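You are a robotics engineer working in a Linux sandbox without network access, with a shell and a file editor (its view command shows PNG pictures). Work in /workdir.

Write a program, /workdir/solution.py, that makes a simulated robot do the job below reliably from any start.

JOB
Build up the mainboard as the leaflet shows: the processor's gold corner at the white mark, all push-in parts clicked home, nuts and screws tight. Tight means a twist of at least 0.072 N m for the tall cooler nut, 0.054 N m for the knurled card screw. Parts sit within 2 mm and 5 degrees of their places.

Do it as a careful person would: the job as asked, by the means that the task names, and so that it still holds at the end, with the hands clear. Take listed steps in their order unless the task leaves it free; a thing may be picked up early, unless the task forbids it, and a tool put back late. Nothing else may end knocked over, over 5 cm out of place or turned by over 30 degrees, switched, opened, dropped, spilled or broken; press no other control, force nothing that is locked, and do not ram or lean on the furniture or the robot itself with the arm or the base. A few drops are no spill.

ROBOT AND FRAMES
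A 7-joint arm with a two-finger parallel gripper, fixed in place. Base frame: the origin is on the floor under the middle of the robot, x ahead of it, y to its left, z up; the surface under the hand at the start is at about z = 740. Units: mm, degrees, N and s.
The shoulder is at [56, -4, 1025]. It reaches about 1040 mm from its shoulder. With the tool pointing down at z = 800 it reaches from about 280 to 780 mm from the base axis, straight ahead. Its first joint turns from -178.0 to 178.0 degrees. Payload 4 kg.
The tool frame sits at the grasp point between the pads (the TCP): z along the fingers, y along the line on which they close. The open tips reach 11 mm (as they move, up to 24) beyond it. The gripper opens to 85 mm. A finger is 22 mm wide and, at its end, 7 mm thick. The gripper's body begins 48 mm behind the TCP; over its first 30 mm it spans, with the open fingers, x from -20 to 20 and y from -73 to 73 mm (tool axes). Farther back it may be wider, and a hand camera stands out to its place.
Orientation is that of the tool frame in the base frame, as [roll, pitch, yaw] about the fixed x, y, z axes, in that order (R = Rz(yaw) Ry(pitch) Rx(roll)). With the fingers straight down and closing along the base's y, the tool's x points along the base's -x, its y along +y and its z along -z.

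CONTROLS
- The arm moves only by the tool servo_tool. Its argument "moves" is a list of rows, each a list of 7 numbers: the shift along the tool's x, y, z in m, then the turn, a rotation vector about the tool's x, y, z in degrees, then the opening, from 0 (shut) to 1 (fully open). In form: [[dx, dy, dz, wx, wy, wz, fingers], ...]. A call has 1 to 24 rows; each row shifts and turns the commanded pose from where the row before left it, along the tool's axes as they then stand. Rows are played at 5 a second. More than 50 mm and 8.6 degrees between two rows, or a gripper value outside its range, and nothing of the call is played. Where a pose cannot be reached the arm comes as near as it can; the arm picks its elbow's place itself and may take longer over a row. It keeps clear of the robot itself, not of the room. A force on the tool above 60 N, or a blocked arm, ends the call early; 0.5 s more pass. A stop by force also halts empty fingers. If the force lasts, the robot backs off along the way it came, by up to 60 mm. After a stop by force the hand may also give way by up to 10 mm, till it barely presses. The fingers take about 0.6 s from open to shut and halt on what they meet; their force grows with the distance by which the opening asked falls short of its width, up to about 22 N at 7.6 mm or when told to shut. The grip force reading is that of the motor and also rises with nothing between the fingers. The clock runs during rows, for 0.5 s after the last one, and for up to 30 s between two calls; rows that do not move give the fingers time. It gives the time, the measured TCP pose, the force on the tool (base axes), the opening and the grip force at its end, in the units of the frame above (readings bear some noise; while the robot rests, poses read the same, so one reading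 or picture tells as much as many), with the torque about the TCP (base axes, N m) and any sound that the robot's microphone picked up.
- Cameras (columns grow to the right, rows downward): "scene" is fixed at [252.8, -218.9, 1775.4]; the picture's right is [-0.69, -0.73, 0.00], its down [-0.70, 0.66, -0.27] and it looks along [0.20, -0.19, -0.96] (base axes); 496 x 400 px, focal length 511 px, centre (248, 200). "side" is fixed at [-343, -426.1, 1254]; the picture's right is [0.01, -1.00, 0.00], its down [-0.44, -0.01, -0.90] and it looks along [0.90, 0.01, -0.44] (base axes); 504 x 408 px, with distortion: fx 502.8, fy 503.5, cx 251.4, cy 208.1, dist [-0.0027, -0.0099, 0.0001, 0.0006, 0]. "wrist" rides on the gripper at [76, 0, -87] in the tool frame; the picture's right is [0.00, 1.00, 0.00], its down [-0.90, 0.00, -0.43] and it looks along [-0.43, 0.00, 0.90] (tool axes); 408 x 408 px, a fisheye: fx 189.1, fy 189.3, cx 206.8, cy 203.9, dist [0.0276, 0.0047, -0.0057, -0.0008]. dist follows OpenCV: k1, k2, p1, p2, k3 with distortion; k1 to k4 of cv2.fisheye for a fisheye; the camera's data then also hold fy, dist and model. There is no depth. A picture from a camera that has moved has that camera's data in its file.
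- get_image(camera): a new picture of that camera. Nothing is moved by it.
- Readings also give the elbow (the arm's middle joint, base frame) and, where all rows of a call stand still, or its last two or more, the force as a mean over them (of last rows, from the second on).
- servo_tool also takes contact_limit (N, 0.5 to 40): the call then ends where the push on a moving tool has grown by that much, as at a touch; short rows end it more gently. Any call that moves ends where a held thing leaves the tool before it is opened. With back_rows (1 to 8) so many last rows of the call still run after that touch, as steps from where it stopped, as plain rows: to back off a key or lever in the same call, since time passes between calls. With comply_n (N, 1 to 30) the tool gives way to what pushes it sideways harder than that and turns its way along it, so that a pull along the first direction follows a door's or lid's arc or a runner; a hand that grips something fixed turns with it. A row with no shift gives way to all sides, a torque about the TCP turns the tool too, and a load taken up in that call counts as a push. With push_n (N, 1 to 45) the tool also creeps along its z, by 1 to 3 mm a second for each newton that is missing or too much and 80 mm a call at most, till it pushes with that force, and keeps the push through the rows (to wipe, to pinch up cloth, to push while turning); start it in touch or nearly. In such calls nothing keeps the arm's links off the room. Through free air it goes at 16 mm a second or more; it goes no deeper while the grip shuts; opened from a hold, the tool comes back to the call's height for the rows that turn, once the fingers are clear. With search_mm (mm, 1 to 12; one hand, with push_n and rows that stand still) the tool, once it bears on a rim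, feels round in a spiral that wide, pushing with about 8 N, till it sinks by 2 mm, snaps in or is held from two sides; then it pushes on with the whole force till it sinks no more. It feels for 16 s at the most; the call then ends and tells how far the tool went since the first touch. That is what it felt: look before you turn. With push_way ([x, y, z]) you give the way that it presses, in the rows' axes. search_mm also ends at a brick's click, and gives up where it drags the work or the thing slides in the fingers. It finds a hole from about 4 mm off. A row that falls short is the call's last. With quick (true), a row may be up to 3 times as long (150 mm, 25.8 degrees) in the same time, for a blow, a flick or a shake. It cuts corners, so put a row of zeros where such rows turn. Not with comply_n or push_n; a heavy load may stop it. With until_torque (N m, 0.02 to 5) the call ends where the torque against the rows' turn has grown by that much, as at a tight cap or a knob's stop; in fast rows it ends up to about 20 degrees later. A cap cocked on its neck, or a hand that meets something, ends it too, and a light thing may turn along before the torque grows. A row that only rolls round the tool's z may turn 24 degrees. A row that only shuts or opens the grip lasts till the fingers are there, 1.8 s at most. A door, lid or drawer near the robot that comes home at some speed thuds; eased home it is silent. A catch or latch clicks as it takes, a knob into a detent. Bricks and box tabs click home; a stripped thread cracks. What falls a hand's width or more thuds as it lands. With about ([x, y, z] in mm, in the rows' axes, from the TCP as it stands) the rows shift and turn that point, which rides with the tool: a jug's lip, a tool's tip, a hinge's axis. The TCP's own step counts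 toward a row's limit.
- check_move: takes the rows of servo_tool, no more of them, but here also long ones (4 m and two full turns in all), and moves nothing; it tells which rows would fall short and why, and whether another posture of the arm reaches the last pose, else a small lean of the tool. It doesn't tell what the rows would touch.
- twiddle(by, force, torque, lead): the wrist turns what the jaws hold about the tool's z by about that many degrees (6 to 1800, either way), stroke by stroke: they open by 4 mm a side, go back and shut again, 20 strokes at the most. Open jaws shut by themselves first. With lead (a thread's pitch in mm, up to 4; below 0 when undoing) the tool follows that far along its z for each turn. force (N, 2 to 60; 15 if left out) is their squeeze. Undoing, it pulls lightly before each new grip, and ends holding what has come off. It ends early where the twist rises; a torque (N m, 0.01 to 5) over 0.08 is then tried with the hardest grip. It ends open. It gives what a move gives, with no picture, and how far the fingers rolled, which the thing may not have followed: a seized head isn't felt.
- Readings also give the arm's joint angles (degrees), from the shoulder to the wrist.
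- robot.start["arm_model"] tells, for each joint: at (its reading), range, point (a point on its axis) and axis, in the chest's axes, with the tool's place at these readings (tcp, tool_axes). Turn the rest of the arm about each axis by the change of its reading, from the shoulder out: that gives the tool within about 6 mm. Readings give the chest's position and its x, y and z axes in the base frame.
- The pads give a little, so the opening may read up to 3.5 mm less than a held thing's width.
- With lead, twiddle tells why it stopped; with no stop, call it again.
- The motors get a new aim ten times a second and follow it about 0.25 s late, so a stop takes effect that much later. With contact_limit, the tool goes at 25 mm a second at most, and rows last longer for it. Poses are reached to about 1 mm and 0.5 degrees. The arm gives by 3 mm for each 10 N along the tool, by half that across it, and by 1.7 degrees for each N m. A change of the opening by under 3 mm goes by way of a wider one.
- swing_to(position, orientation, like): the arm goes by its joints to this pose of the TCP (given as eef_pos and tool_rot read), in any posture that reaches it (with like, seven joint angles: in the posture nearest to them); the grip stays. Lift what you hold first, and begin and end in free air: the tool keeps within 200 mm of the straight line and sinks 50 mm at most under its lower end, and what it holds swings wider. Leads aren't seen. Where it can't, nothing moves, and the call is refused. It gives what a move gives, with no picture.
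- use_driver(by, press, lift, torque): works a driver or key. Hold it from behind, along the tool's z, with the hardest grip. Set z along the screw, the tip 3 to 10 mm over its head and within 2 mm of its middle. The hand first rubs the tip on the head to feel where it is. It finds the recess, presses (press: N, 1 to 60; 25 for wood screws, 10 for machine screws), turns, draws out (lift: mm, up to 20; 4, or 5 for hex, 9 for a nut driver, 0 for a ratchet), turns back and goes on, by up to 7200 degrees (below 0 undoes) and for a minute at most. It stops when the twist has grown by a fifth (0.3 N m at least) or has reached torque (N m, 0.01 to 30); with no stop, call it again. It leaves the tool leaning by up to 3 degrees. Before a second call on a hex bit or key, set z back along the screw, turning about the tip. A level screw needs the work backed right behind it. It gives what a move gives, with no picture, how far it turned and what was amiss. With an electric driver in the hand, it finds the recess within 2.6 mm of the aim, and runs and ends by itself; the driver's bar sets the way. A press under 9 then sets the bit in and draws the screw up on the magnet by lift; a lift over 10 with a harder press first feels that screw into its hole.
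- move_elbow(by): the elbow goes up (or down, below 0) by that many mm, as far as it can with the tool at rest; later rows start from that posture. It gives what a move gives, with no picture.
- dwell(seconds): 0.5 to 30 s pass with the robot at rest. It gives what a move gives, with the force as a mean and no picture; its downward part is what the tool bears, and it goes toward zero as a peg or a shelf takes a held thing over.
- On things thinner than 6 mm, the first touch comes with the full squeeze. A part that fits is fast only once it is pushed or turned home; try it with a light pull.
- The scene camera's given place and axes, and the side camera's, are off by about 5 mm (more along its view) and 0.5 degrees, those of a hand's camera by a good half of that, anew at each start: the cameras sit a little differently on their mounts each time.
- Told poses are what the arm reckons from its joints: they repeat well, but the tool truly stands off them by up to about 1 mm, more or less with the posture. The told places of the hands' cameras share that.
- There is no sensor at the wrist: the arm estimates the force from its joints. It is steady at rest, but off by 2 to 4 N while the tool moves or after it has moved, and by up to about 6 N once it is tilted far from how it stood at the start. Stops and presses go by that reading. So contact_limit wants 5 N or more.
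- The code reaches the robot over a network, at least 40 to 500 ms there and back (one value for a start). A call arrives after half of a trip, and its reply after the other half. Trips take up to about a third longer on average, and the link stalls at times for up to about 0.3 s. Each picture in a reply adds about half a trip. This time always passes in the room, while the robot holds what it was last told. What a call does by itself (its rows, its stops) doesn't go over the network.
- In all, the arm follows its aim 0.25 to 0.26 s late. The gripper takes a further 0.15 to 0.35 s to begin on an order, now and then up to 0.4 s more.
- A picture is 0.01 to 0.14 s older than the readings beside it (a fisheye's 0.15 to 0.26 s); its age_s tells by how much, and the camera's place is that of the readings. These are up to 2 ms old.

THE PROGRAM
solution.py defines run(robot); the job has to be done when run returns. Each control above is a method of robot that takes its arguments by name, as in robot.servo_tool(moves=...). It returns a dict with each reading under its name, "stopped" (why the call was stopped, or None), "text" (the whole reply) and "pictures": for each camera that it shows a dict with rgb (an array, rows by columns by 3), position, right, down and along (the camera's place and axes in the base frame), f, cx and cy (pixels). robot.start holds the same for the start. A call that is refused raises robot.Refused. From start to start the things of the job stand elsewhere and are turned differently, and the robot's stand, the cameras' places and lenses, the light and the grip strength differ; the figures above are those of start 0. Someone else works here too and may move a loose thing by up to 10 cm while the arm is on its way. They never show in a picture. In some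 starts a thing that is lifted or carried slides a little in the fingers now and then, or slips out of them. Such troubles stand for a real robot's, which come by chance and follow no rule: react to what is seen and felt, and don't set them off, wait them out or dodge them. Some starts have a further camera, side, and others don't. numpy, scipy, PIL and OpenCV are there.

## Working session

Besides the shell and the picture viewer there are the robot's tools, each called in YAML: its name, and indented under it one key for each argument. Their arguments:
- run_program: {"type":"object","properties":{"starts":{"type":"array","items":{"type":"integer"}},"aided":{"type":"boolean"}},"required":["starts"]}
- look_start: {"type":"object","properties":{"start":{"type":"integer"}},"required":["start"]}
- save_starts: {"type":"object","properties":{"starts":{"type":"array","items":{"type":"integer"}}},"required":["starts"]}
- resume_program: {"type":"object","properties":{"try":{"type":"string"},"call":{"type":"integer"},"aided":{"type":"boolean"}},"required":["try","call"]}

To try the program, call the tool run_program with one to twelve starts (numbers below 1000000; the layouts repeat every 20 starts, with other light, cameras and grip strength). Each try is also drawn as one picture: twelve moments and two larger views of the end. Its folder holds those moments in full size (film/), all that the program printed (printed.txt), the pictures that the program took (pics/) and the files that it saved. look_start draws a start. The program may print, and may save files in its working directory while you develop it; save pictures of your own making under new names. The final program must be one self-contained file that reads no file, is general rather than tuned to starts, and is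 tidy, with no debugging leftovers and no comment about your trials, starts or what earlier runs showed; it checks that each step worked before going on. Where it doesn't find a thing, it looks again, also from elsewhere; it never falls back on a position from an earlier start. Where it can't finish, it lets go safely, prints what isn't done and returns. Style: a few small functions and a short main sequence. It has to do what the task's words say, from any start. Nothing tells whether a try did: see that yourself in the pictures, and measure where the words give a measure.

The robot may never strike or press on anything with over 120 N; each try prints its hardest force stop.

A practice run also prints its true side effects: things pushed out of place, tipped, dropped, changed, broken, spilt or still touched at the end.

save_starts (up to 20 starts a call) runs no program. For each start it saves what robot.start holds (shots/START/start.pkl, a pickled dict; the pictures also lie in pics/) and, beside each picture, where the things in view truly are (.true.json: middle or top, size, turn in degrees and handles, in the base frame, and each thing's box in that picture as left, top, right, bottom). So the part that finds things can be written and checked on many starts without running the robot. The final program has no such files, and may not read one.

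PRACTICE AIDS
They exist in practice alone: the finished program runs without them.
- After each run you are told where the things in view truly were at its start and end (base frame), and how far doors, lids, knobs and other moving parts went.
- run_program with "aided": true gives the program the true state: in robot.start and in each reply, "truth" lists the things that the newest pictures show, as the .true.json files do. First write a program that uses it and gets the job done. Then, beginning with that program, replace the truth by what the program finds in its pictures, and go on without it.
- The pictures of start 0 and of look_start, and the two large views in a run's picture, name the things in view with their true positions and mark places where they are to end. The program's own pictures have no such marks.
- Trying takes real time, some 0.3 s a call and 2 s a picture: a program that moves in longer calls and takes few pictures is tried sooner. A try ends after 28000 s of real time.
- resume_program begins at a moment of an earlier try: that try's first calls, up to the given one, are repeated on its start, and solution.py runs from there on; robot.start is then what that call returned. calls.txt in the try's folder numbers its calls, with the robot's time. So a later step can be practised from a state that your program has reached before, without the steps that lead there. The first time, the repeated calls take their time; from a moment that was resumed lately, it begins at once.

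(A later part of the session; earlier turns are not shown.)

```bash
cd /workdir; cat src/c_vision.py src/d_arm.py
```

```text
# ---------------------------------------------------------------- pictures

ODDS_STEPS = 10


@lru_cache
def paint_odds():
    """For each colour code and paint, the log odds that this paint shows that colour, against just anything."""
    colours, table = np.indices((64, 64, 64), np.float32).reshape(3, -1).T * 4 + 2, []
    for dark, usual, bright, scatter in PAINTS.values():
        offset, density = colours - np.float32(usual), 0
        for way in np.float32([dark, bright]) - np.float32(usual):
            along = np.maximum(offset @ way / (way @ way), 0)
            aside = ((offset - along[:, None] * way) ** 2).sum(1) / scatter ** 2
            density = np.maximum(density, 1 / (1 + 1.5 * along ** 2) ** 3 / (1 + aside / 4) ** 3 * (along > 0))
        table.append((density + 1e-12) / density.sum())
    table[0] = (2 * table[0] + table[1] + np.mean(table, axis=0)) / 4
    table[1] = np.max(table[3:], axis=0)
    return np.log(0.1 + 0.9 * np.array(table).T / table[0][:, None]).astype(np.float32)


def colour_code(colours):
    return (colours.clip(0, 255).astype(np.int32) // 4) @ np.int32([4096, 64, 1])


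def sample(image, pixels):
    pixels = pixels.astype(np.float32)
    return cv2.remap(image, pixels[..., 0], pixels[..., 1], cv2.INTER_CUBIC, borderMode=cv2.BORDER_REPLICATE).astype(np.float32)


class Lens:
    """The hand camera's fisheye lens, and the rows of its picture that the gripper's body leaves free."""

    def __init__(self, picture):
        self.focal, self.middle = (picture['f'], picture['fy']), (picture['cx'], picture['cy'])
        self.size = picture['rgb'].shape[1], round(0.77 * picture['rgb'].shape[0])
        angles = np.linspace(0.01, 1.2, 100)
        radii = angles * np.polyval([*picture['dist'][::-1], 1], angles ** 2)
        self.scale = np.polyfit(np.cos(angles), radii / np.sin(angles), 4).tolist()
        pixels = np.indices(self.size).T.reshape(-1, 2)
        self.free = ((pixels > 3) & (pixels < np.subtract(self.size, 4))).all(1) & (norm(pixels - self.middle, axis=1) < self.size[0] / 2)
        flat = (pixels[self.free] - self.middle) / self.focal
        angle = np.interp(norm(flat, axis=1), radii, angles)
        self.rays = np.c_[unit(flat) * np.sin(angle)[:, None], np.cos(angle)]

    def pixels(self, x, y, z):
        """The column and the row that show a point in the camera's frame."""
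        distance = np.sqrt(x * x + y * y + z * z)
        cosine, scale = z / distance, self.scale[0]
        for factor in self.scale[1:]:
            scale = scale * cosine + factor
        scale = scale / (distance * (z > 0) + 1e-3)
        return x * scale * self.focal[0] + self.middle[0], y * scale * self.focal[1] + self.middle[1]

    def index(self, column, row):
        column, row = ((value + 0.5).clip(0, size - 1).astype(np.int32) for value, size in zip((column, row), self.size))
        return row * self.size[0] + column


class View:
    """A picture of the hand camera, with the camera's pose and the hand as it then stood."""

    def __init__(self, picture, hand, lens, mount, gain):
        self.rgb, self.hand, self.lens, self.told = picture['rgb'][:lens.size[1]].copy(), hand, lens, pose(picture['position'])
        left, _, right = np.linalg.svd(np.array([picture['right'], picture['down'], picture['along']]).T)
        self.told[:3, :3] = left @ right
        self.correct(mount, gain)

    def correct(self, mount, gain):
        """Applies what is known about the camera's true place and about the light."""
        self.pose, self.layers, self.scene = self.told @ mount, {}, None
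        self.eye, self.image = self.pose[:3, 3], np.uint8((self.rgb * np.float32(gain)).round().clip(0, 255))
        self.image[self.rgb.min(2) > 235] = 240
        self.code = colour_code(self.image).ravel()
        self.news = np.zeros(len(self.code), np.int8)

    def local(self, points):
        return np.moveaxis((points - self.eye) @ self.pose[:3, :3], -1, 0)

    def project(self, points):
        return np.stack(self.lens.pixels(*self.local(points)), -1)

    def index(self, points):
        return self.lens.index(*self.lens.pixels(*self.local(points)))

    def shows(self, point):
        return self.lens.free[self.index(point)] and self.index(point) not in self.layer(self.hand)[0]

    def layer(self, thing):
        """The pixels that a thing covers, with their distances and paints."""
        key = thing.shape, thing.pose.tobytes()
        if key not in self.layers:
            distance, paint = cast([thing], self.eye, self.lens.rays @ self.pose[:3, :3].T)
            met = paint >= 0
            self.layers[key] = np.int32(np.flatnonzero(self.lens.free)[met]), np.float16(distance[met].clip(0, 1e4)), np.int8(paint[met])
        return self.layers[key]

    def render(self, things):
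        """For each pixel the distance and the paint that these things would give; what the hand hides is at distance 0."""
        scene = [(thing.shape, thing.pose.tobytes()) for thing in things]
        if scene != self.scene:
            self.scene, self.depth, self.paint = scene, self.lens.free * np.float32(1e4), np.zeros(len(self.code), np.int8)
            self.depth[self.layer(self.hand)[0]] = 0
            for where, distance, paints in map(self.layer, things):
                first = distance < self.depth[where]
                self.depth[where[first]], self.paint[where[first]] = distance[first], paints[first]
        return self.depth, self.paint

    def meets(self, thing, others, rays):
        """For each ray the distance to what it meets first and its paint."""
        (depth, paint), (distance, own), where = self.render(others), cast([thing], self.eye, rays), self.index(self.eye + rays)
        front = distance < np.where(thing.shape is PADS, 1e4, depth[where] + distance / 100)
        return np.where(front, distance, depth[where]), np.where(front, own, paint[where])

    def compare(self, earlier, things, moved):
        """Notes 1 where the picture differs from an earlier one from the same place, -1 where not, and 0 where things were moved."""
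        size, near = self.rgb.shape[:2], np.ones((3, 3), np.uint8)
        depth, points, unknown = self.render(things)[0], np.zeros((len(self.code), 3)), np.zeros(len(self.code), np.uint8)
        points[self.lens.free] = self.lens.rays * depth[self.lens.free, None].clip(1, 2000)
        old = sample(earlier.image, earlier.project(carry(self.pose, points)).reshape(*size, 2))
        old *= np.median(((self.image + 1.0) / (old + 1)).reshape(-1, 3)[depth > 0], axis=0)
        excess = np.maximum(self.image - cv2.dilate(old, near), cv2.erode(old, near) - self.image) - 0.1 * old
        for thing in [self.hand, *moved]:
            unknown[self.layer(thing)[0]] = 1
        unknown = cv2.dilate(unknown.reshape(size), near, iterations=2)
        self.news = np.int8(np.where(excess.max(2) > 6, 1, -1) * (unknown == 0)).ravel()

    def evidence(self, paints, things):
        """For each pixel the distance to these things, and how much better each paint would account for its colour.

        Blurred rims count neither way."""
        depth, paint = self.render(things)
        square, near = paint.reshape(self.rgb.shape[:2]).astype(np.uint8), np.ones((3, 3), np.uint8)
        rim = (cv2.dilate(square, near) != cv2.erode(square, near)).ravel()
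        odds = paint_odds()[self.code[:, None], paints] - paint_odds()[self.code, paint][:, None]
        odds[rim] = np.minimum(odds[rim], 0) + 0.2 * np.maximum(odds[rim], 0)
        odds[self.news < 0] = np.minimum(odds[self.news < 0], -1.5)
        odds[self.news > 0] = np.maximum(odds[self.news > 0], 0) + 1.5
        beside = cv2.dilate(odds.reshape(*square.shape, -1), near).reshape(odds.shape)
        return depth, np.int8(ODDS_STEPS * np.maximum(odds, np.clip(beside - 2, -1.5, 0)).clip(-12, 12))


def white_balance(views, things):
    """The gains that give the table its usual colour."""
    wood = np.vstack([view.rgb.reshape(-1, 3)[view.render(things)[1] == list(PAINTS).index('wood')] for view in views])
    return PAINTS['wood'][1] / np.median(wood, axis=0)


# ---------------------------------------------------------------- finding shapes by colour

class Finder:
    """Rates poses of a shape by how much better the views are explained with it than without."""

    def __init__(self, shape, views, others):
        self.shape, self.paints = shape, np.unique(shape.paint)
        self.views = [(view, *view.evidence(self.paints, others)) for view in views]

    def rate(self, poses, count=600):
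        """For each pose the gain in log odds times the area that shows it, and the area that it covers."""
        points, normals, paints, area = self.shape.skin()
        points, normals = np.float32(np.c_[points, np.ones(len(points))][:count].T), np.float32(normals[:count].T)
        paints, heights = np.int32(self.paints.searchsorted(paints[:count])), (points[:3] * normals).sum(0)
        gain, cover, sight = np.zeros(len(poses)), np.zeros(len(poses)), np.full(len(poses), 400.0 ** -2)
        centres = poses[:, :3, :3] @ self.shape.centre + poses[:, :3, 3]
        for view, depth, odds in self.views:
            squares = ((centres - view.eye) ** 2).sum(1)
            near = view.lens.free[view.index(centres)] | (squares < 9 * self.shape.radius ** 2)
            local = np.float32(inv(view.pose)[:3] @ poses[near])
            x, y, z = (local[:, k] @ points for k in range(3))
            facing = -np.einsum('ni,nij->nj', local[:, :, 3], local[:, :, :3]) @ normals - heights
            distance, where = np.sqrt(x * x + y * y + z * z), view.lens.index(*view.lens.pixels(x, y, z))
            behind = depth.take(where)
            weight = np.maximum(facing, 0) / (distance * distance * distance) * (distance < behind + 4)
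            gain[near] += (weight * odds.take(where * len(self.paints) + paints)).mean(1) * area
            cover[near] += weight.mean(1) * area
            sight[near] += (behind > 0).mean(1) / squares[near]
        return gain / sight / ODDS_STEPS, cover / sight

    def guesses(self, spots, stances, rise=0, count=6000):
        """Poses in any of the stances and any yaw, mostly at spots where the shape's first paint is unexplained."""
        votes, seen = np.zeros(len(spots)), np.zeros(len(spots))
        for view, depth, odds in self.views:
            where = view.index(spots)
            shown = norm(spots - view.eye, axis=1) < depth[where] + 10
            votes += shown * odds[where, self.paints.searchsorted(self.shape.paint[0])] / ODDS_STEPS
            seen += shown
        chance = np.clip(votes / (seen + 0.5), 0, 1) ** 2 + 1e-6
        cells = np.unique(spots[:, :2] // (2 * self.shape.radius) @ (1000, 1), return_inverse=True)[1]
        chance /= np.bincount(cells, chance)[cells] + 0.02 * np.bincount(cells)[cells]
        poses = np.array(stances)[rng.integers(len(stances), size=count)]
        poses[:, :3, :3] = Rotation.from_euler('z', rng.uniform(0, 2 * np.pi, (count, 1))).as_matrix() @ poses[:, :3, :3]
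        anchors = self.shape.middle[0] + self.shape.half[0] * rng.uniform(-0.8, 0.8, (count, 3))
        places = spots[rng.choice(len(spots), count, p=chance / chance.sum())] - np.einsum('nij,nj->ni', poses[:, :3, :3], anchors)
        poses[:, :2, 3] = places[:, :2]
        poses[:, 2, 3] += (places - poses[:, :3, 3])[:, 2].clip(0, rise)
        return poses

    def distinct(self, poses, count, crowd):
        """The first poses, leaving out those that are much like an earlier one or lie where a crowd of them does."""
        marks = (poses[:, :3, :3] @ self.shape.marks.T + poses[:, :3, 3:]).reshape(len(poses), -1)
        centres, near = (poses[:, :3, :3] @ self.shape.centre + poses[:, :3, 3])[:, :2], np.zeros(len(poses))
        left, kept = np.arange(len(poses)), []
        while len(left) and len(kept) < count:
            kept.append(left[0])
            near[left] += norm(centres[left] - centres[left[0]], axis=1) < self.shape.radius + 3
            alike = abs(marks[left] - marks[left[0]]).max(1) < 3 + self.shape.radius / 6
            left = left[~alike & (near[left] < crowd)]
        return poses[kept]

    def shaken(self, poses, freedom, count=24):
        """For each pose itself and some random variants; one that is free to tilt also moves along its own axes."""
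        moves = rng.normal(size=(len(poses), count, 2, 3)) * freedom.reshape(2, 3) * (rng.random((len(poses), count, 2, 3)) < 0.4)
        moves[:, 0] = 0
        if freedom[3]:
            moves[:, ::2] = moves[:, ::2] @ poses[:, None, :3, :3].transpose(0, 1, 3, 2)
        pivots = self.shape.middle[0] + self.shape.half[0] * rng.integers(-1, 2, (len(poses), count, 3))
        tried = np.repeat(poses[:, None], count, 1)
        turns = Rotation.from_rotvec(moves[:, :, 1].reshape(-1, 3), degrees=True).as_matrix().reshape(-1, count, 3, 3)
        tried[..., :3, :3] = turns @ tried[..., :3, :3]
        tried[..., :3, 3] += moves[:, :, 0] + np.einsum('nkij,nkj->nki', (poses[:, None] - tried)[..., :3, :3], pivots)
        return tried

    def improved(self, poses, freedom, share):
        """For each pose the best of its variants, which lie closer and are rated finer as `share` goes from 0 to 1."""
        tried = self.shaken(poses, np.array(freedom) * 0.12 ** share)
        gains = self.rate(tried.reshape(-1, 4, 4), int(100 + 400 * share ** 2))[0].reshape(len(poses), -1)
        return tried[np.arange(len(poses)), gains.argmax(1)][np.argsort(-gains.max(1))]

    def climb(self, poses, freedom, rounds=10, keep=4):
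        """Improves the best of many poses, keeping ever fewer; the best come first."""
        poses = poses[np.argsort(-self.rate(poses, 100)[0])]
        for share in np.linspace(0, 1, rounds):
            count = round(60 * (keep / 60) ** share)
            poses = self.improved(self.distinct(poses, count, count * self.shape.radius / 200), freedom, share)
        return poses


# ---------------------------------------------------------------- fitting shapes to edges

@dataclass
class Edges:
    """Points on a thing's edges in one view, with the edges that the picture shows across each of them."""
    points: np.ndarray
    solid: np.ndarray
    slope: np.ndarray
    offsets: np.ndarray
    strength: np.ndarray

    def match(self, moved, blur):
        """What is left to the likeliest edge after a move in pixels, and how much that counts."""
        left = self.offsets - moved[:, None]
        weight = self.strength / (1 + (left / blur) ** 2) ** 2
        best = np.arange(len(left)), weight.argmax(1)
        return left[best], weight[best]

    def slopes(self, about):
        """Pixels across the edge for each mm of shift and each degree of turn about a point."""
        return np.c_[self.slope, np.radians(np.cross(self.points - about, self.slope))]


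def find_edges(view, thing, others, reach):
    """Searches the picture across the thing's visible edges, up to `reach` pixels either way."""
    rows = thing.shape.edges(carry(inv(thing.pose), view.eye))
    points, solid = carry(thing.pose, rows[:, :3]), rows[:, 6].astype(int)
    rays, distance = unit(points - view.eye), norm(points - view.eye, axis=1)
    sideways = np.cross(rays, rows[:, 3:6] @ thing.pose[:3, :3].T)
    seen = view.lens.free[view.index(points)] & (norm(sideways, axis=1) > 0.25)
    seen[seen] = view.meets(thing, others, rays[seen])[0] > distance[seen] - 0.4
    points, solid, rays, sideways, distance = (a[seen] for a in (points, solid, rays, unit(sideways), distance))
    (near, before), (far, after) = (view.meets(thing, others, unit(rays + s * sideways / view.lens.focal[0])) for s in (-0.8, 0.8))
    seen = (before != after) | (abs(near - far) > 0.04 * distance)
    points, solid, rays, sideways, paints = (a[seen] for a in (points, solid, rays, sideways, np.c_[before, after]))
    pixels = view.project(points)
    motion = np.stack([view.project(points + 0.01 * axis) - pixels for axis in np.eye(3)], 2) / 0.01
    along = unit(np.einsum('nij,nj->ni', motion, np.cross(sideways, rays)))
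    across = along[:, ::-1] * (1, -1)
    across *= np.sign(np.einsum('ni,nij,nj->n', across, motion, sideways))[:, None]
    steps = np.arange(-reach - 1.5, reach + 1.6, 0.5)
    lines = pixels[:, None] + steps[:, None] * across[:, None]
    colours = np.zeros((*lines.shape[:2], 3), np.float32)
    if len(lines):
        colours = sum(sample(view.image, lines + s * along[:, None]) for s in (-1, 0, 1)) / 3
    rise = norm(colours[:, 3:-1] - colours[:, 1:-3], axis=2)
    left, top, right = rise[:, :-2], rise[:, 1:-1], rise[:, 2:]
    offsets = steps[3:-3] + 0.25 * (left - right) / np.minimum(left - 2 * top + right, -1e-6)
    fits = [0.3 + 0.7 / (1 + 0.6 * np.exp(-paint_odds()[colour_code(side), paint[:, None]]))
            for side, paint in zip((colours[:, :-6], colours[:, 6:]), paints.T)]
    strength = ((top >= left) & (top > right)) * top ** 2 / (top ** 2 + 10 ** 2) * fits[0] * fits[1]
    return Edges(points, solid, np.einsum('ni,nij->nj', across, motion), offsets, strength)


def solve(edges, slopes, stiffness, drift, reach):
    """The change of some unknowns that best brings the edges onto those of the picture, against a spring."""
    change, every = np.zeros(len(drift)), np.vstack(slopes)
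    for blur in np.geomspace(max(reach * 0.7, 0.7), 0.7, 10):
        left, weight = (np.concatenate(a) for a in zip(*(e.match(s @ change, blur) for e, s in zip(edges, slopes))))
        weighted = every.T * weight / blur ** 2
        change += np.linalg.solve(weighted @ every + stiffness, weighted @ left - stiffness @ (drift + change))
    return change, weight


def agreement(thing, views, others):
    """How well the thing's edges, as it lies, match those in the views: from 0 to 1."""
    weights = np.concatenate([find_edges(view, thing, others, 1.5).match(np.zeros(1), 0.7)[1] for view in views])
    return weights.sum() / (len(weights) + 5)


def fit(thing, views, others, slack, reaches=(5, 2.5, 1.5), axes=np.eye(3)):
    """Moves the thing onto its edges in the views and tells how well they agree, from 0 to 1.

    `slack` is how far it is expected to be off: along and about the given axes."""
    both = np.kron(np.eye(2), axes)
    stiffness, drift = both @ np.diag(1 / np.square(slack)) @ both.T, np.zeros(6)
    for reach in reaches:
        edges, centre = [find_edges(view, thing, others, reach) for view in views], thing.centre()
        if sum(len(e.points) for e in edges) < 10:
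            return 0.0
        change, weight = solve(edges, [e.slopes(centre) for e in edges], stiffness, drift, reach)
        thing.pose = pose(centre + change[:3], change[3:]) @ pose(-centre) @ thing.pose
        drift += change
    return weight.mean()


# ---------------------------------------------------------------- the arm

UPPER_ARM, FOREARM, WRIST = 420.8, 314.3, 309.5
OPEN = 85


def pointing_down(yaw):
    """The tool straight down, with the camera on the side that `yaw` points to."""
    return spin(Z, yaw + 180) @ spin(Y, 180)


class Arm:
    """Keeps the pose that the arm was last told and what it last read."""

    def __init__(self, robot):
        self.robot, self.opening, self.latched = robot, OPEN, False
        self.shoulder = np.add(robot.start['chest position'], robot.start['arm_model']['point'][0] * (X + Y))
        self.read(robot.start)
        self.aim = self.tcp

    def read(self, reply):
        self.reply, self.width, self.force = reply, reply['grip_width'], np.array(reply['ft_force'])
        self.tcp = pose(reply['eef_pos'])
        self.tcp[:3, :3] = Rotation.from_euler('xyz', reply['tool_rot'], degrees=True).as_matrix()
        for sound in re.findall('snap|pop', ' '.join(re.findall('heard:.*', reply['text']))):
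            self.latched = sound == 'snap'
        if 'left the tool' in str(reply.get('stopped')):
            raise Trouble('the part slipped out of the hand')

    def posture(self, tool):
        """The joint angles for a tool pose with the elbow up, and how awkward they are: infinite out of reach."""
        wrist = tool[:3, 3] - WRIST * tool[:3, 2] - self.shoulder
        reach = norm(wrist)
        if not 290 < reach < UPPER_ARM + FOREARM - 4 or wrist[2] < 0 and norm(wrist[:2]) < 300:
            return None, np.inf
        elbow = np.arccos((reach ** 2 - UPPER_ARM ** 2 - FOREARM ** 2) / (2 * UPPER_ARM * FOREARM))
        lean = np.arccos(wrist[2] / reach) - np.arcsin(FOREARM * np.sin(elbow) / reach)
        swing, lean, elbow = np.degrees([np.arctan2(wrist[1], wrist[0]), lean, elbow])
        rest = (spin(Z, swing) @ spin(Y, lean + elbow))[:3, :3].T @ tool[:3, :3] * (-1, -1, 1)
        roll, bend, twist = np.degrees([np.arctan2(rest[1, 2], rest[0, 2]), np.arccos(rest[2, 2].clip(-1, 1)),
                                        np.arctan2(rest[2, 1], -rest[2, 0])])
        if abs(roll) > 125:
            roll, bend, twist = roll - 180 * np.sign(roll), -bend, twist - 180 * np.sign(twist)
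        if abs(bend) > 110 or abs(twist) > 160:
            return None, np.inf
        strain = max(abs(twist) - 100, 0) / 30 + max(25 - abs(bend), 0) / 10 + max(abs(bend) - 95, 0) / 10 + max(reach - 715, 0) / 14
        return np.array([swing, lean, 0, elbow, -roll, bend, -twist]), strain

    def eased(self, tool, limit):
        """The pose, leant outward by up to `limit` degrees where the arm is at full stretch, and how awkward it is."""
        if norm(tool[:3, 3] - WRIST * tool[:3, 2] - self.shoulder) < 718:
            return tool, self.posture(tool)[1]
        axis = unit(np.cross(tool[:3, 3] - self.shoulder, Z))
        leant = [nudged(tool, 0, axis * angle) for angle in range(limit + 1)]
        costs = [self.posture(option)[1] + angle for angle, option in enumerate(leant)]
        return leant[np.argmin(costs)], min(costs)

    def tool_at(self, angles):
        tool = pose(self.shoulder)
        for roll, bend, length in zip(angles[0:6:2] * (1, -1, -1), angles[1:6:2], (UPPER_ARM, FOREARM, WRIST)):
            tool = tool @ spin(Z, roll) @ spin(Y, bend) @ pose(length * Z)
        return tool @ spin(Z, 180 - angles[6])

    def play(self, rows, **options):
        for first in range(0, len(rows), 24):
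            self.read(self.robot.servo_tool(moves=rows[first:first + 24], **options))
            if self.reply['stopped']:
                break

    def glide(self, *targets, step=45, **options):
        """Straight moves through the targets; tells whether the last was reached."""
        rows = []
        for target in targets:
            shift, turn = target[:3, 3] - self.aim[:3, 3], turn_of(inv(self.aim) @ target)
            count = int(max(norm(shift) / step, norm(turn) / 8)) + 1
            for n in range(count):
                axes = (self.aim @ pose(turn=turn * n / count))[:3, :3]
                rows.append([*map(float, shift @ axes / count / 1000), *map(float, turn / count), float(self.opening / OPEN)])
            self.aim = target
        self.play(rows, **options)
        arrived = not self.reply['stopped'] and norm((self.tcp - self.aim)[:3, 3]) < 6
        if not arrived:
            self.aim = self.tcp
        return arrived

    def swing(self, target):
        """A move by the joints, in short stages, which also sets the elbow up again; tells whether it went through."""
        now, goal = self.reply['joint angles'], self.posture(target)[0]
        stages = np.linspace(now, goal, int(abs(goal - now)[:6].max() / 45) + 2)[1:]
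        for angles, tool in zip(stages, [*map(self.tool_at, stages[:-1]), target]):
            turn = Rotation.from_matrix(tool[:3, :3]).as_euler('xyz', degrees=True)
            try:
                self.read(self.robot.swing_to(position=tool[:3, 3].tolist(), orientation=turn.tolist(), like=angles.tolist()))
                self.aim = tool
            except self.robot.Refused:
                self.glide(tool)
            if self.reply['stopped']:
                return False
        return True

    def grip(self, opening):
        self.opening = min(max(opening, 0), OPEN)
        self.play([[0, 0, 0, 0, 0, 0, float(self.opening / OPEN)]] * 3)

    def empty(self):
        return self.width < self.opening + 0.7

    def settle(self):
        self.read(self.robot.dwell(seconds=0.5))
        self.aim = self.tcp

    def correct(self):
        """Takes out what the arm still lacks of its aim."""
        target = self.aim
        self.settle()
        if norm((self.tcp - target)[:3, 3]) > 0.5:
            self.glide(target)

    def push(self, force, **options):
        down = (-Z @ self.tcp[:3, :3]).tolist()
        self.play([[0, 0, 0, 0, 0, 0, float(self.opening / OPEN)]] * 6, push_n=force, push_way=down, **options)
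        self.aim = self.tcp

    def ease(self, idle):
        """Gives way till the force is back at what it read in free air."""
        self.settle()
        axes = self.tcp[:3, :3]
        if norm(self.force - idle) > 3:
            self.glide(pose(axes @ ((self.force - idle) @ axes * (0.15, 0.15, 0.3))) @ self.aim)

    def hand(self):
        return Thing('hand', hand(round(self.width)), self.tcp)

    def within_reach(self, tool):
        """The pose itself, or else one leant outward or shifted toward or away from the robot that the arm reaches with ease."""
        outward = unit((tool[:3, 3] - WRIST * tool[:3, 2] - self.shoulder) * (X + Y))
        best, least = tool, 60 * self.posture(tool)[1]
        for shift, lean in itertools.product(sorted(range(-400, 200, 10), key=abs), (0, 2, 4, 7)):
            if abs(shift) + lean < least:
                option = nudged(tool, outward * shift, np.cross(outward, Z) * lean)
                cost = 60 * self.posture(option)[1] + abs(shift) + lean
                if cost < least:
                    best, least = option, cost
        return best
```

```bash
cd /workdir; cat src/e_world.py src/f_find.py
```

```text
# ---------------------------------------------------------------- the work place

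class World:
    """The arm, and what is known about the things round it."""

    def __init__(self, robot):
        self.arm, self.lens = Arm(robot), Lens(robot.start['pictures']['wrist'])
        self.mount, self.gain, self.level, self.held = np.eye(4), np.ones(3), 740, None
        self.board, self.table, self.leaflet = Thing('board', BOARD), Thing('table', None), Thing('leaflet', LEAFLET)
        self.furniture = {kind.name: Thing(kind.name, kind.shape, None, kind) for kind in FURNITURE}
        self.parts = [Thing(kind.name, kind.shape, None, kind, 'home' if kind.homes[0] and not kind.twist else 'loose')
                      for kind in PARTS for _ in kind.seats]
        self.first_views, self.first_places = [], []
        self.things = [self.board, self.table, self.leaflet, Thing('floor', FLOOR, np.eye(4)), *self.furniture.values(), *self.parts]

    def others(self, *apart):
        return [thing for thing in self.things if thing.pose is not None and thing not in apart]

    def carried(self, tool):
        """The hand at a tool pose, and what it holds."""
        load = [self.held[0].at(tool @ self.held[1])] if self.held else []
        return [self.arm.hand().at(tool), *load]

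    def room(self, tools):
        """How far the hand and what it holds stay from everything else at these tool poses."""
        obstacles = Obstacles(self.others(self.held and self.held[0]))
        return min(obstacles.room(thing) for tool in tools for thing in self.carried(tool))

    def raised(self, tool, height):
        """The pose lifted till all that the arm carries is that high above the table."""
        lowest = min(carry(thing.pose, thing.shape.hull)[:, 2].min() for thing in self.carried(tool))
        return self.arm.within_reach(pose(max(self.level + height - lowest, 0) * Z) @ tool)

    def route(self, target):
        """Poses over the hand and over the target, no higher than it takes, and whether a straight move may join them."""
        arm, routes = self.arm, []
        for height in range(50, 300, 15):
            start, end = self.raised(arm.aim, height), self.raised(target, height)
            path = between(start, end, 16)
            postures = [arm.posture(tool)[0] for tool in path]
            straight = (all(angles is not None for angles in postures) and abs(np.diff(postures, axis=0)).max() < 20
                        and abs(postures[0] - arm.reply['joint angles']).max() < 25)
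            if not straight:
                first = arm.reply['joint angles'] if postures[0] is None else postures[0]
                path = [arm.tool_at(angles) for angles in np.linspace(first, postures[-1], 16)]
            routes.append((self.room(path), start, end, straight))
            if routes[-1][0] > 15:
                break
        return max(routes, key=lambda route: route[0])[1:]

    def travel(self, target):
        """Up, across and down to the target."""
        arm = self.arm
        for attempt in range(3):
            start, end, straight = self.route(target)
            if straight and not attempt:
                arrived = arm.glide(start, end, target, step=25 if self.held else 45)
            else:
                arm.glide(start)
                arrived = not arm.reply['stopped'] and arm.swing(end) and arm.glide(target)
            if arrived:
                return
            if arm.reply['stopped']:
                break
            arm.settle()
        raise Trouble('the arm did not get where it was sent')

    def snap(self):
        self.arm.settle()
        picture = self.arm.robot.get_image(camera='wrist')['pictures']['wrist']
        return View(picture, self.arm.hand(), self.lens, self.mount, self.gain)

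    def look(self, point, yaw, distance, tilt=0):
        """A picture of a point from that far above it, the camera facing `yaw` from the fingers."""
        tool = pointing_down(yaw) @ spin(Y, tilt)
        tool[:3, 3] = point - tool[:3, :3] @ (CAMERA + distance * Z)
        while self.room([self.arm.within_reach(tool)]) < 20:
            tool[2, 3] += 15
        self.travel(self.arm.within_reach(tool))
        return self.snap()

    def bearing(self, point):
        return np.degrees(np.arctan2(*(point - self.arm.shoulder)[1::-1]))

    def look_closely(self, thing):
        point = thing.centre()
        return [self.look(point, self.bearing(point) + turn, 135 + thing.shape.radius / 2, -32) for turn in (-75, 75)]

    def spots(self, middle, radius, count=30000):
        """Random spots just above the table, round a point."""
        spots = np.c_[rng.uniform(-radius, radius, (count, 2)) + middle[:2], self.level + rng.uniform(5, 35, count)]
        return spots[norm(spots[:, :2] - middle[:2], axis=1) < radius]


def guess_gain(rgb):
    """A first white balance, from all that has the hue of the table."""
    rgb = rgb.reshape(-1, 3).astype(float)
    wood = (rgb[:, 0] > 100) & (rgb[:, 0] > 1.1 * rgb[:, 1]) & (rgb[:, 0] > 1.45 * rgb[:, 2])
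    return PAINTS['wood'][1] / np.median(rgb[wood], axis=0) * 1.1 if wood.sum() > 500 else np.ones(3)


def find_board(world):
    """Looks for the board where the first picture suggests it, and then all round the robot."""
    arm, board = world.arm, world.board
    picture = arm.reply['pictures']['wrist']
    world.gain = guess_gain(picture['rgb'])
    view = View(picture, arm.hand(), world.lens, world.mount, world.gain)
    spots = world.spots(arm.shoulder, 900)
    hint = np.median(Finder(BOARD, [view], []).guesses(spots, [np.eye(4)])[:, :3, 3], axis=0)
    for yaw in world.bearing(hint) + np.array([0, -45, 45, -90, 90]):
        view = world.look(carry(spin(Z, yaw), (540, 0, world.level)) + arm.shoulder * (X + Y), yaw, 420)
        world.gain = guess_gain(view.rgb)
        view.correct(world.mount, world.gain)
        finder = Finder(BOARD, [view], [])
        board.pose = finder.climb(finder.guesses(spots, [pose(world.level * Z)]), (30, 30, 0, 0, 0, 15))[0]
        if fit(board, [view], [], (10, 10, 5, 0.5, 0.5, 3)) > 0.22 and finder.rate(board.pose[None])[1][0] > 5000:
            return view
    raise Trouble('the board was not found')


def survey(world):
    """Pictures of the whole work place, and of the board from all sides."""
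    def look(x, y, turn, distance, tilt=0):
        return world.look(carry(world.board.pose, (x, y, 0)), yaw_of(world.board.pose) + 90 + turn, distance, tilt)
    views = [look(0, -10, -90, 230, -20), look(0, -10, 90, 230, -20)]
    views += [look(x, -130, 0, 280) for x in (310, 110, -110, -310)]
    views += [look(x, 120, 0, 280, 10) for x in (-310, -110, 110, 310)]
    return views + [look(x, y, turn, 160, -20) for x, y, turn in ((60, 50, -90), (-60, 50, -90), (-60, -50, 90), (60, -50, 90))]


def adjust(world, views):
    """Moves the camera on the hand, and the board, till the board's edges and the finger pads fit in all the views."""
    board, drift = world.board, np.zeros(12)
    stiffness = np.diag(1 / np.square([4, 4, 4, 0.5, 0.5, 0.5, 10, 10, 1, 0.01, 0.01, 3]))
    for reach in (14, 8, 5, 2.5, 1.5, 1.5):
        edges, slopes, centre = [], [], board.centre()
        for view in views[:4 if reach > 3 else None]:
            found = [find_edges(view, board, [], reach), find_edges(view, Thing('pads', PADS, view.hand.pose), [], reach)]
            for seen, on_board in zip(found[:1 + (reach < 2)], (1, 0)):
                edges.append(seen)
                slopes.append(np.c_[-seen.slopes(view.eye) @ np.kron(np.eye(2), view.pose[:3, :3]), on_board * seen.slopes(centre)])
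        change = solve(edges, slopes, stiffness, drift, reach)[0]
        drift += change
        world.mount = world.mount @ pose(change[:3], change[3:6])
        board.pose = pose(centre + change[6:9], change[9:]) @ pose(-centre) @ board.pose
        for view in views:
            view.correct(world.mount, world.gain)


def calibrate(world, views):
    """Finds the camera's true place and the board's pose; only then do the first two views, from the sides, agree with the rest."""
    first = pose((*world.board.pose[:2, 3], world.level), Z * yaw_of(world.board.pose))
    for scatter in (0, *[3] * 11):
        world.mount, world.board.pose = pose(rng.normal(0, scatter, 3)), first
        for view in views:
            view.correct(world.mount, world.gain)
        adjust(world, views)
        agreements = [agreement(world.board, [view], []) for view in views]
        if min(agreements[:2]) > 0.75 * np.median(agreements[2:]):
            world.level = world.board.pose[2, 3]
            return
    raise Trouble('the pictures of the board do not agree with each other')


def measure_table(world, views):
    """The table reaches as far as wood is seen; the leaflet stands where the wood ends behind the board."""
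    steps = np.arange(-600, 600, 4)
    grid = np.dstack([*np.meshgrid(steps, steps), np.zeros((len(steps),) * 2)])
    votes = []
    for view in views:
        where = view.index(carry(world.board.pose, grid))
        shown = view.render([world.board])[0][where] > 5000
        votes.append(shown * np.sign(paint_odds()[view.code[where], list(PAINTS).index('wood')] - 1))
    wood = np.sign(np.sum(votes, axis=0))
    left, front = (steps[np.cumsum(near.clip(-0.2, 1).sum(0)).argmin() + 1] for near in (wood[100:190], wood[:150, 60:240].T))
    world.table.shape, world.table.pose = Shape(box('wood', left, 600, front, 600, -25, 0), step=20), world.board.pose
    fit(world.table, views, world.others(world.table), (10, 10, 0.1, 0.01, 0.01, 0.3), (8, 4, 2))
    lines = []
    for yaw in np.arange(-40, 41, 1.5):
        along, behind = np.moveaxis(carry(spin(Z, -yaw), grid[90:211, 90:211])[..., :2], 2, 0)
        stencil = (abs(along) < 210) * (abs(behind) < 25) * -np.sign(behind)
        match = cv2.filter2D(wood, -1, stencil) * (grid[..., 1] > 160)
        lines.append((match.max(), yaw, match.argmax()))
    _, yaw, place = max(lines)
    world.leaflet.pose = world.board.pose @ pose(grid.reshape(-1, 3)[place], yaw * Z) @ spin(X, -28.4)
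    fit(world.leaflet, views, world.others(world.leaflet), (20, 10, 0.1, 0.05, 0.05, 3), (12, 6, 3))


# ---------------------------------------------------------------- finding the things

SEARCH_ORDER = [('graphics card',), ('network card',), ('processor sink',), ('fan',), ('regulator sink',), ('chipset sink',),
                ('memory card',), ('processor',), ('nut', 'screw', 'beeper', 'coin cell')]
SURE, DOUBTFUL = 0.06, 0.025


def resting(shape, turn, level):
    """The shape turned that way, with its lowest point at that level."""
    return pose((level - carry(pose(turn=turn), shape.hull)[:, 2].min()) * Z, turn)


def homes(world, kind):
    name, places = kind.homes
    return [world.furniture[name].pose @ pose(place) for place in places]


def send_home(world):
    """Puts the untouched parts onto their places on the tray and the rack."""
    for kind in PARTS:
        for part, home in zip([part for part in world.parts if part.kind is kind], homes(world, kind)):
            if part.state == 'home':
                part.pose = home


def refit(thing, views, others, reaches):
    """Fits a thing that rests on something; a flat one stays flat."""
    tilt = 4 if 'card' in thing.name or abs(thing.pose[2, 2]) < 0.999 else 0.3
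    return fit(thing, views, others, (3, 3, 3 if thing.kind.seats else 0.1, tilt, tilt, 4), reaches)


def turned_over(shape, frame, askew):
    """The pose itself and those that fill about the same space: turned about the thing's z or, if askew, about any axis."""
    middle, half, bottom = pose(shape.middle[0]), shape.half[0], shape.corners[0]
    frames = [frame @ middle @ turn @ inv(middle) for turn in CUBE_TURNS
              if (askew or turn[2, 2] > 0.9) and np.allclose(abs(turn[:3, :3]) @ half, half, 0.6)]
    return [pose((carry(frame, bottom).min(0) - carry(other, bottom).min(0)) * Z) @ other for other in frames]


def variants(kind, frame, others, askew):
    """The ways in which a thing could lie about where a pose has it."""
    shape = kind.shape
    if not shape.rod.all():
        return turned_over(shape, frame, askew)
    centre = carry(frame, shape.centre)
    grounds = centre[2] + 500 - cast(others, centre + 500 * Z, unit(np.array([X, Y, -X, -Y]) * 6 - 500 * Z))[0]
    stances = [spin(Z, yaw) @ resting(shape, turn, ground) for ground in {grounds.min().round(), grounds.max().round()}
               for turn in kind.stances for yaw in range(0, 360, 90 if turn is ON_BACK else 360)]
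    aslant = [frame, frame @ pose(2 * shape.centre, ON_HEAD)] if askew else []
    return aslant + [pose((centre - carry(stance, shape.centre)) * (X + Y)) @ stance for stance in stances]


def candidates(world, kind, finder, others, askew):
    """The poses of a thing that suit the colours best, at a few places."""
    shape, table, small = kind.shape, world.table, kind.shape.rod.all()
    spots = carry(table.pose, rng.uniform((*table.shape.low[0, :2], 2), (520, 350, 45), (100000, 3)))
    stride, tilt = 2 + shape.radius / 6, 20 * askew
    rise = 30 if askew else 12 * bool(kind.seats)
    freedom = np.array([stride, stride, rise / 4, tilt, tilt, np.degrees(stride / shape.radius)])
    guesses = finder.guesses(spots, [resting(shape, turn, world.level) for turn in kind.stances], rise)
    places = finder.climb(guesses, freedom, 10 + tilt // 2, 15 if small else 4)
    poses = np.array([variant for place in places for variant in variants(kind, place, others, askew)])
    for share in np.linspace(0, 1, 8):
        poses = finder.improved(poses, freedom * ((1, 1, 0.3 * askew, 0.5, 0.5, 2) if small else 0.4), share)
    return list(finder.distinct(poses, 60 if small else 16, 5 if small else 16))


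def colours_at(points, normals, views, others, reach):
    """For each view near enough to show details, the colours at groups of points and how squarely it sees each group."""
    for view in views:
        rays = view.eye - points[:, 0]
        shown = norm(rays, axis=1) < np.minimum(view.render(others)[0][view.index(points[:, 0])] + 3, reach)
        yield sample(view.image, view.project(points)), shown * np.maximum((unit(rays) * normals).sum(1) - 0.35, 0)


def dot_votes(frame, views, others):
    """How many more of the views show the light dot on a beeper's top than show a plain top."""
    rings = [carry(spin(Z, angle), (radius, 0, 14.5)) for radius in (0.7, 1.8, 3.8) for angle in range(0, 360, 30)]
    votes = 0
    for colours, weight in colours_at(carry(frame, [rings]), frame[:3, 2], views, others, 350):
        grey = colours[0].mean(1)
        votes += (weight[0] > 0.1) * np.sign(grey[:24].max() - np.median(grey[24:]) - 15)
    return votes


def gold_lead(frame, views, others):
    """From -1 to 1, how much yellower the processor's gold corner looks than the yellowest of the other three."""
    spots = [[carry(spin(Z, angle), (x, y, 4.8)) for x in (-13, -11.5) for y in (-13, -11.5)] for angle in range(0, 360, 90)]
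    yellow = sum(weight * (colours @ (1, 0, -1) / (colours.sum(2) + 60)).mean(1)
                 for colours, weight in colours_at(carry(frame, spots), frame[:3, 2], views, others, 350))
    return (yellow[0] - yellow[1:].max()) / (np.ptp(yellow) + 0.01)


def fin_score(sink, views, others):
    """From -1 to 1, whether a heat sink is striped just where its fins should be: over its base, one after another along x."""
    points, normals = sink.shape.skin()[:2]
    inner = (abs(points - sink.shape.middle[0]) < sink.shape.half[0] - 2.5 + 2.6 * abs(normals)).all(1)
    points, normals = points[inner], normals[inner]
    ribbed, gain, total = (points[:, 2] > 6) & (normals[:, 0] == 0), 0, 1e-9
    crosses = carry(sink.pose, points[:, None] + 1.55 * np.array([0 * X, X, Y, Z, -X, -Y, -Z]))
    for colours, weight in colours_at(crosses, normals @ sink.pose[:3, :3].T, views, others, 260):
        grey = colours.sum(2)
        stripes = abs(2 * grey[:, :1] - grey[:, 1:4] - grey[:, 4:]) / (4 * grey.mean(1, keepdims=True) + 60) * (normals == 0)
        gain += weight @ (ribbed * (2 * stripes[:, 0] - 0.05) - stripes.max(1))
        total += weight @ (stripes.max(1) + 0.025)
    return gain / total


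def telltales(thing, views, others):
    """From 0 to 1, whether the details that tell a thing's sides apart are seen where they belong."""
    if thing.name == 'beeper':
        top, bottom = (dot_votes(thing.pose @ end, views, others) for end in (np.eye(4), pose(14.5 * Z, ON_HEAD)))
        return 1 if top > 0 else 0.4 if top == 0 and bottom <= 0 else 0.15
    if thing.name == 'processor':
        return np.exp(gold_lead(thing.pose, views, others) - 0.7)
    return np.exp(fin_score(thing, views, others) - 0.5) if 'sink' in thing.name else 1


def plausible(thing, views, others, obstacles):
    """From 0 to 1, whether the thing could rest as it is and shows the right side."""
    loose = obstacles.room(thing, enough=10) / min(thing.shape.radius / 4, 6)
    return (1 - 0.3 * (thing.pose[2, 2] < 0.9)) / (1 + loose ** 2) * telltales(thing, views, others)


def placings(world, things, views, others):
    """Things of one kind in many poses, each marked for how well it suits colours and edges and could rest there."""
    kind, known = things[0].kind, [thing.pose for thing in things if thing.pose is not None]
    finder, obstacles = Finder(kind.shape, views, others), Obstacles(others)
    at_home = [home for home in homes(world, kind) if all(norm((home - other.pose)[:3, 3]) > 5 for other in others)]
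    askew, small = 'card' in kind.name or any(thing.state == 'lost' for thing in things), kind.shape.rod.all()

    def placed(frame):
        tried = things[0].at(frame)
        tried.views = sorted(views, key=lambda view: norm(view.eye - tried.centre()) + 500 * (not view.shows(tried.centre())))[:4]
        match = refit(tried, tried.views, others, (3, 1.5) if small else (8, 4, 2, 1.5))
        tried.pose = unrolled(kind.shape, tried.pose)
        (gain,), (cover,) = finder.rate(tried.pose[None])
        odds = plausible(tried, views, others, obstacles)
        for home in at_home:
            if norm((tried.pose - home)[:3, 3] * (1, 1, 0.5)) < 3 and tried.pose[2, 2] > 0.99:
                odds, tried.pose[2, 3] = 1.5, home[2, 3]
        tried.mark = match ** 2 * odds * max(gain + 0.8 * cover, 0.01 * cover) / kind.shape.skin()[3]
        return tried

    found = [placed(frame) for frame in at_home + known + candidates(world, kind, finder, others, askew)]
    if not small:
        found += map(placed, turned_over(kind.shape, max(found, key=lambda tried: tried.mark).pose, askew))
    for rank in (3, 2, 1, 0, 0) * 4 * int(askew and not small):
        near = sorted(found, key=lambda tried: -tried.mark)[rank % len(found)].pose
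        found.append(placed(finder.shaken(near[None], np.array([4, 4, 4, 8, 8, 5]))[0, 1 + len(found) % 2]))
    return found


def search(world, things, views):
    """Shares the best poses out among things that look alike, no two at one place."""
    others, found = world.others(*things), []
    for name in dict.fromkeys(thing.name for thing in things):
        found += placings(world, [thing for thing in things if thing.name == name], views, others)
    found.sort(key=lambda tried: -tried.mark)
    marks, best = np.zeros((len(things), len(found))), {}
    for tried in reversed(found):
        place = next(n for n, first in enumerate(found) if norm(first.centre() - tried.centre()) < 14 + 0.3 * tried.shape.radius)
        for n in np.flatnonzero([thing.kind is tried.kind for thing in things]):
            marks[n, place], best[n, place] = np.sqrt(tried.mark * tried.shape.skin()[3]) + 1, tried
    for n, place in zip(*linear_sum_assignment(marks, maximize=True)):
        tried = best.get((n, place), things[n])
        things[n].pose, things[n].views, things[n].mark = tried.pose, tried.views, tried.mark


def make_sure(world, group, views):
    """Looks closely at each of these things and searches again while any is in doubt; gives the views with the new ones."""
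    seen = []
    for _ in range(4):
        unseen = [part for part in group if part.kind.seats and all(norm(part.centre() - point) > 30 for point in seen)]
        doubtful = group if unseen else [part for part in group if part.mark < SURE]
        for part in sorted(unseen, key=lambda part: world.bearing(part.centre())):
            views, seen = views + world.look_closely(part), [*seen, part.centre()]
        if doubtful:
            search(world, doubtful, views)
    return views


def find_furniture(world, views):
    rack = world.furniture['rack']
    for thing in list(world.furniture.values()) * 2:
        search(world, [thing], views)
    rack.shape, rack.pose = RACK, rack.pose @ spin(Z, 180 * (rack.pose[:3, 0] @ world.board.pose[:3, 0] < 0))
    send_home(world)


def take_stock(world, views, wanted=SEARCH_ORDER):
    """Finds those of the wanted parts that lie loose."""
    groups = [[part for part in world.parts if part.name in names and part.state in ('loose', 'lost')] for names in wanted]
    for group in filter(None, groups):
        search(world, group, views)
    for group in groups:
        views = make_sure(world, group, views)


def look_round(world):
    """Finds the board, the table and all things on it."""
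    views = [find_board(world), *survey(world)]
    calibrate(world, views[1:11])
    measure_table(world, views[:11])
    world.gain = white_balance(views[:11], [world.board, world.table])
    for view in views:
        view.correct(world.mount, world.gain)
    find_furniture(world, views)
    take_stock(world, views)
    world.first_views, world.first_places = views[1:], [part.at(part.pose) for part in world.parts]


def look_for_changes(world, lost):
    """Takes the first pictures of the work place again, and notes what is new in them other than by known moves."""
    moved, views = [], []
    for old, part in zip(world.first_places, world.parts):
        moved += [old] if part is lost else [old, part] if gap_between(part.shape, old.pose, part.pose) > 2 else []
    for earlier in world.first_views:
        world.travel(earlier.hand.pose)
        views.append(world.snap())
        views[-1].compare(earlier, world.others(lost), moved)
    return views


def find_again(world, part):
    """Looks for a part where it last was, then wherever the work place has changed, and at last anywhere."""
    point, part.state, world.arm.opening = part.centre(), 'lost', OPEN
    views = world.look_closely(part)
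    search(world, [part], views)
    if part.mark < SURE or norm(part.centre() - point) > 15:
        views += look_for_changes(world, part)
        search(world, [part], views)
        views = make_sure(world, [part], views)
    if part.mark < DOUBTFUL:
        for view in views:
            view.news[:] = 0
        take_stock(world, views, [names for names in SEARCH_ORDER if part.name in names])
    part.state = 'loose'


def confirm(world, part, views):
    """Fits the part, or what it stands on, anew with these pictures; tells whether they show it there."""
    fitted = world.furniture[part.kind.homes[0]] if part.state == 'home' else part
    before = fitted.pose
    refit(fitted, [*views, *fitted.views[:2]], world.others(fitted), (2.5, 1.5) if fitted.views else (8, 4, 2, 1.5))
    send_home(world)
    others = world.others(part)
    match = fit(part.at(part.pose), views, others, (1, 1, 0.3, 0.3, 0.3, 0.5), (1.5,))
    if part.name in ('processor', 'chipset sink') and fitted is part:
        part.pose = max(turned_over(part.shape, part.pose, False), key=lambda frame: telltales(part.at(frame), views, others))
    if match < (0.25 if fitted is part else 0.1) or telltales(part, views, others) < 0.35:
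        fitted.pose = before
        return False
    fitted.views = fitted.views or views
    return True
```

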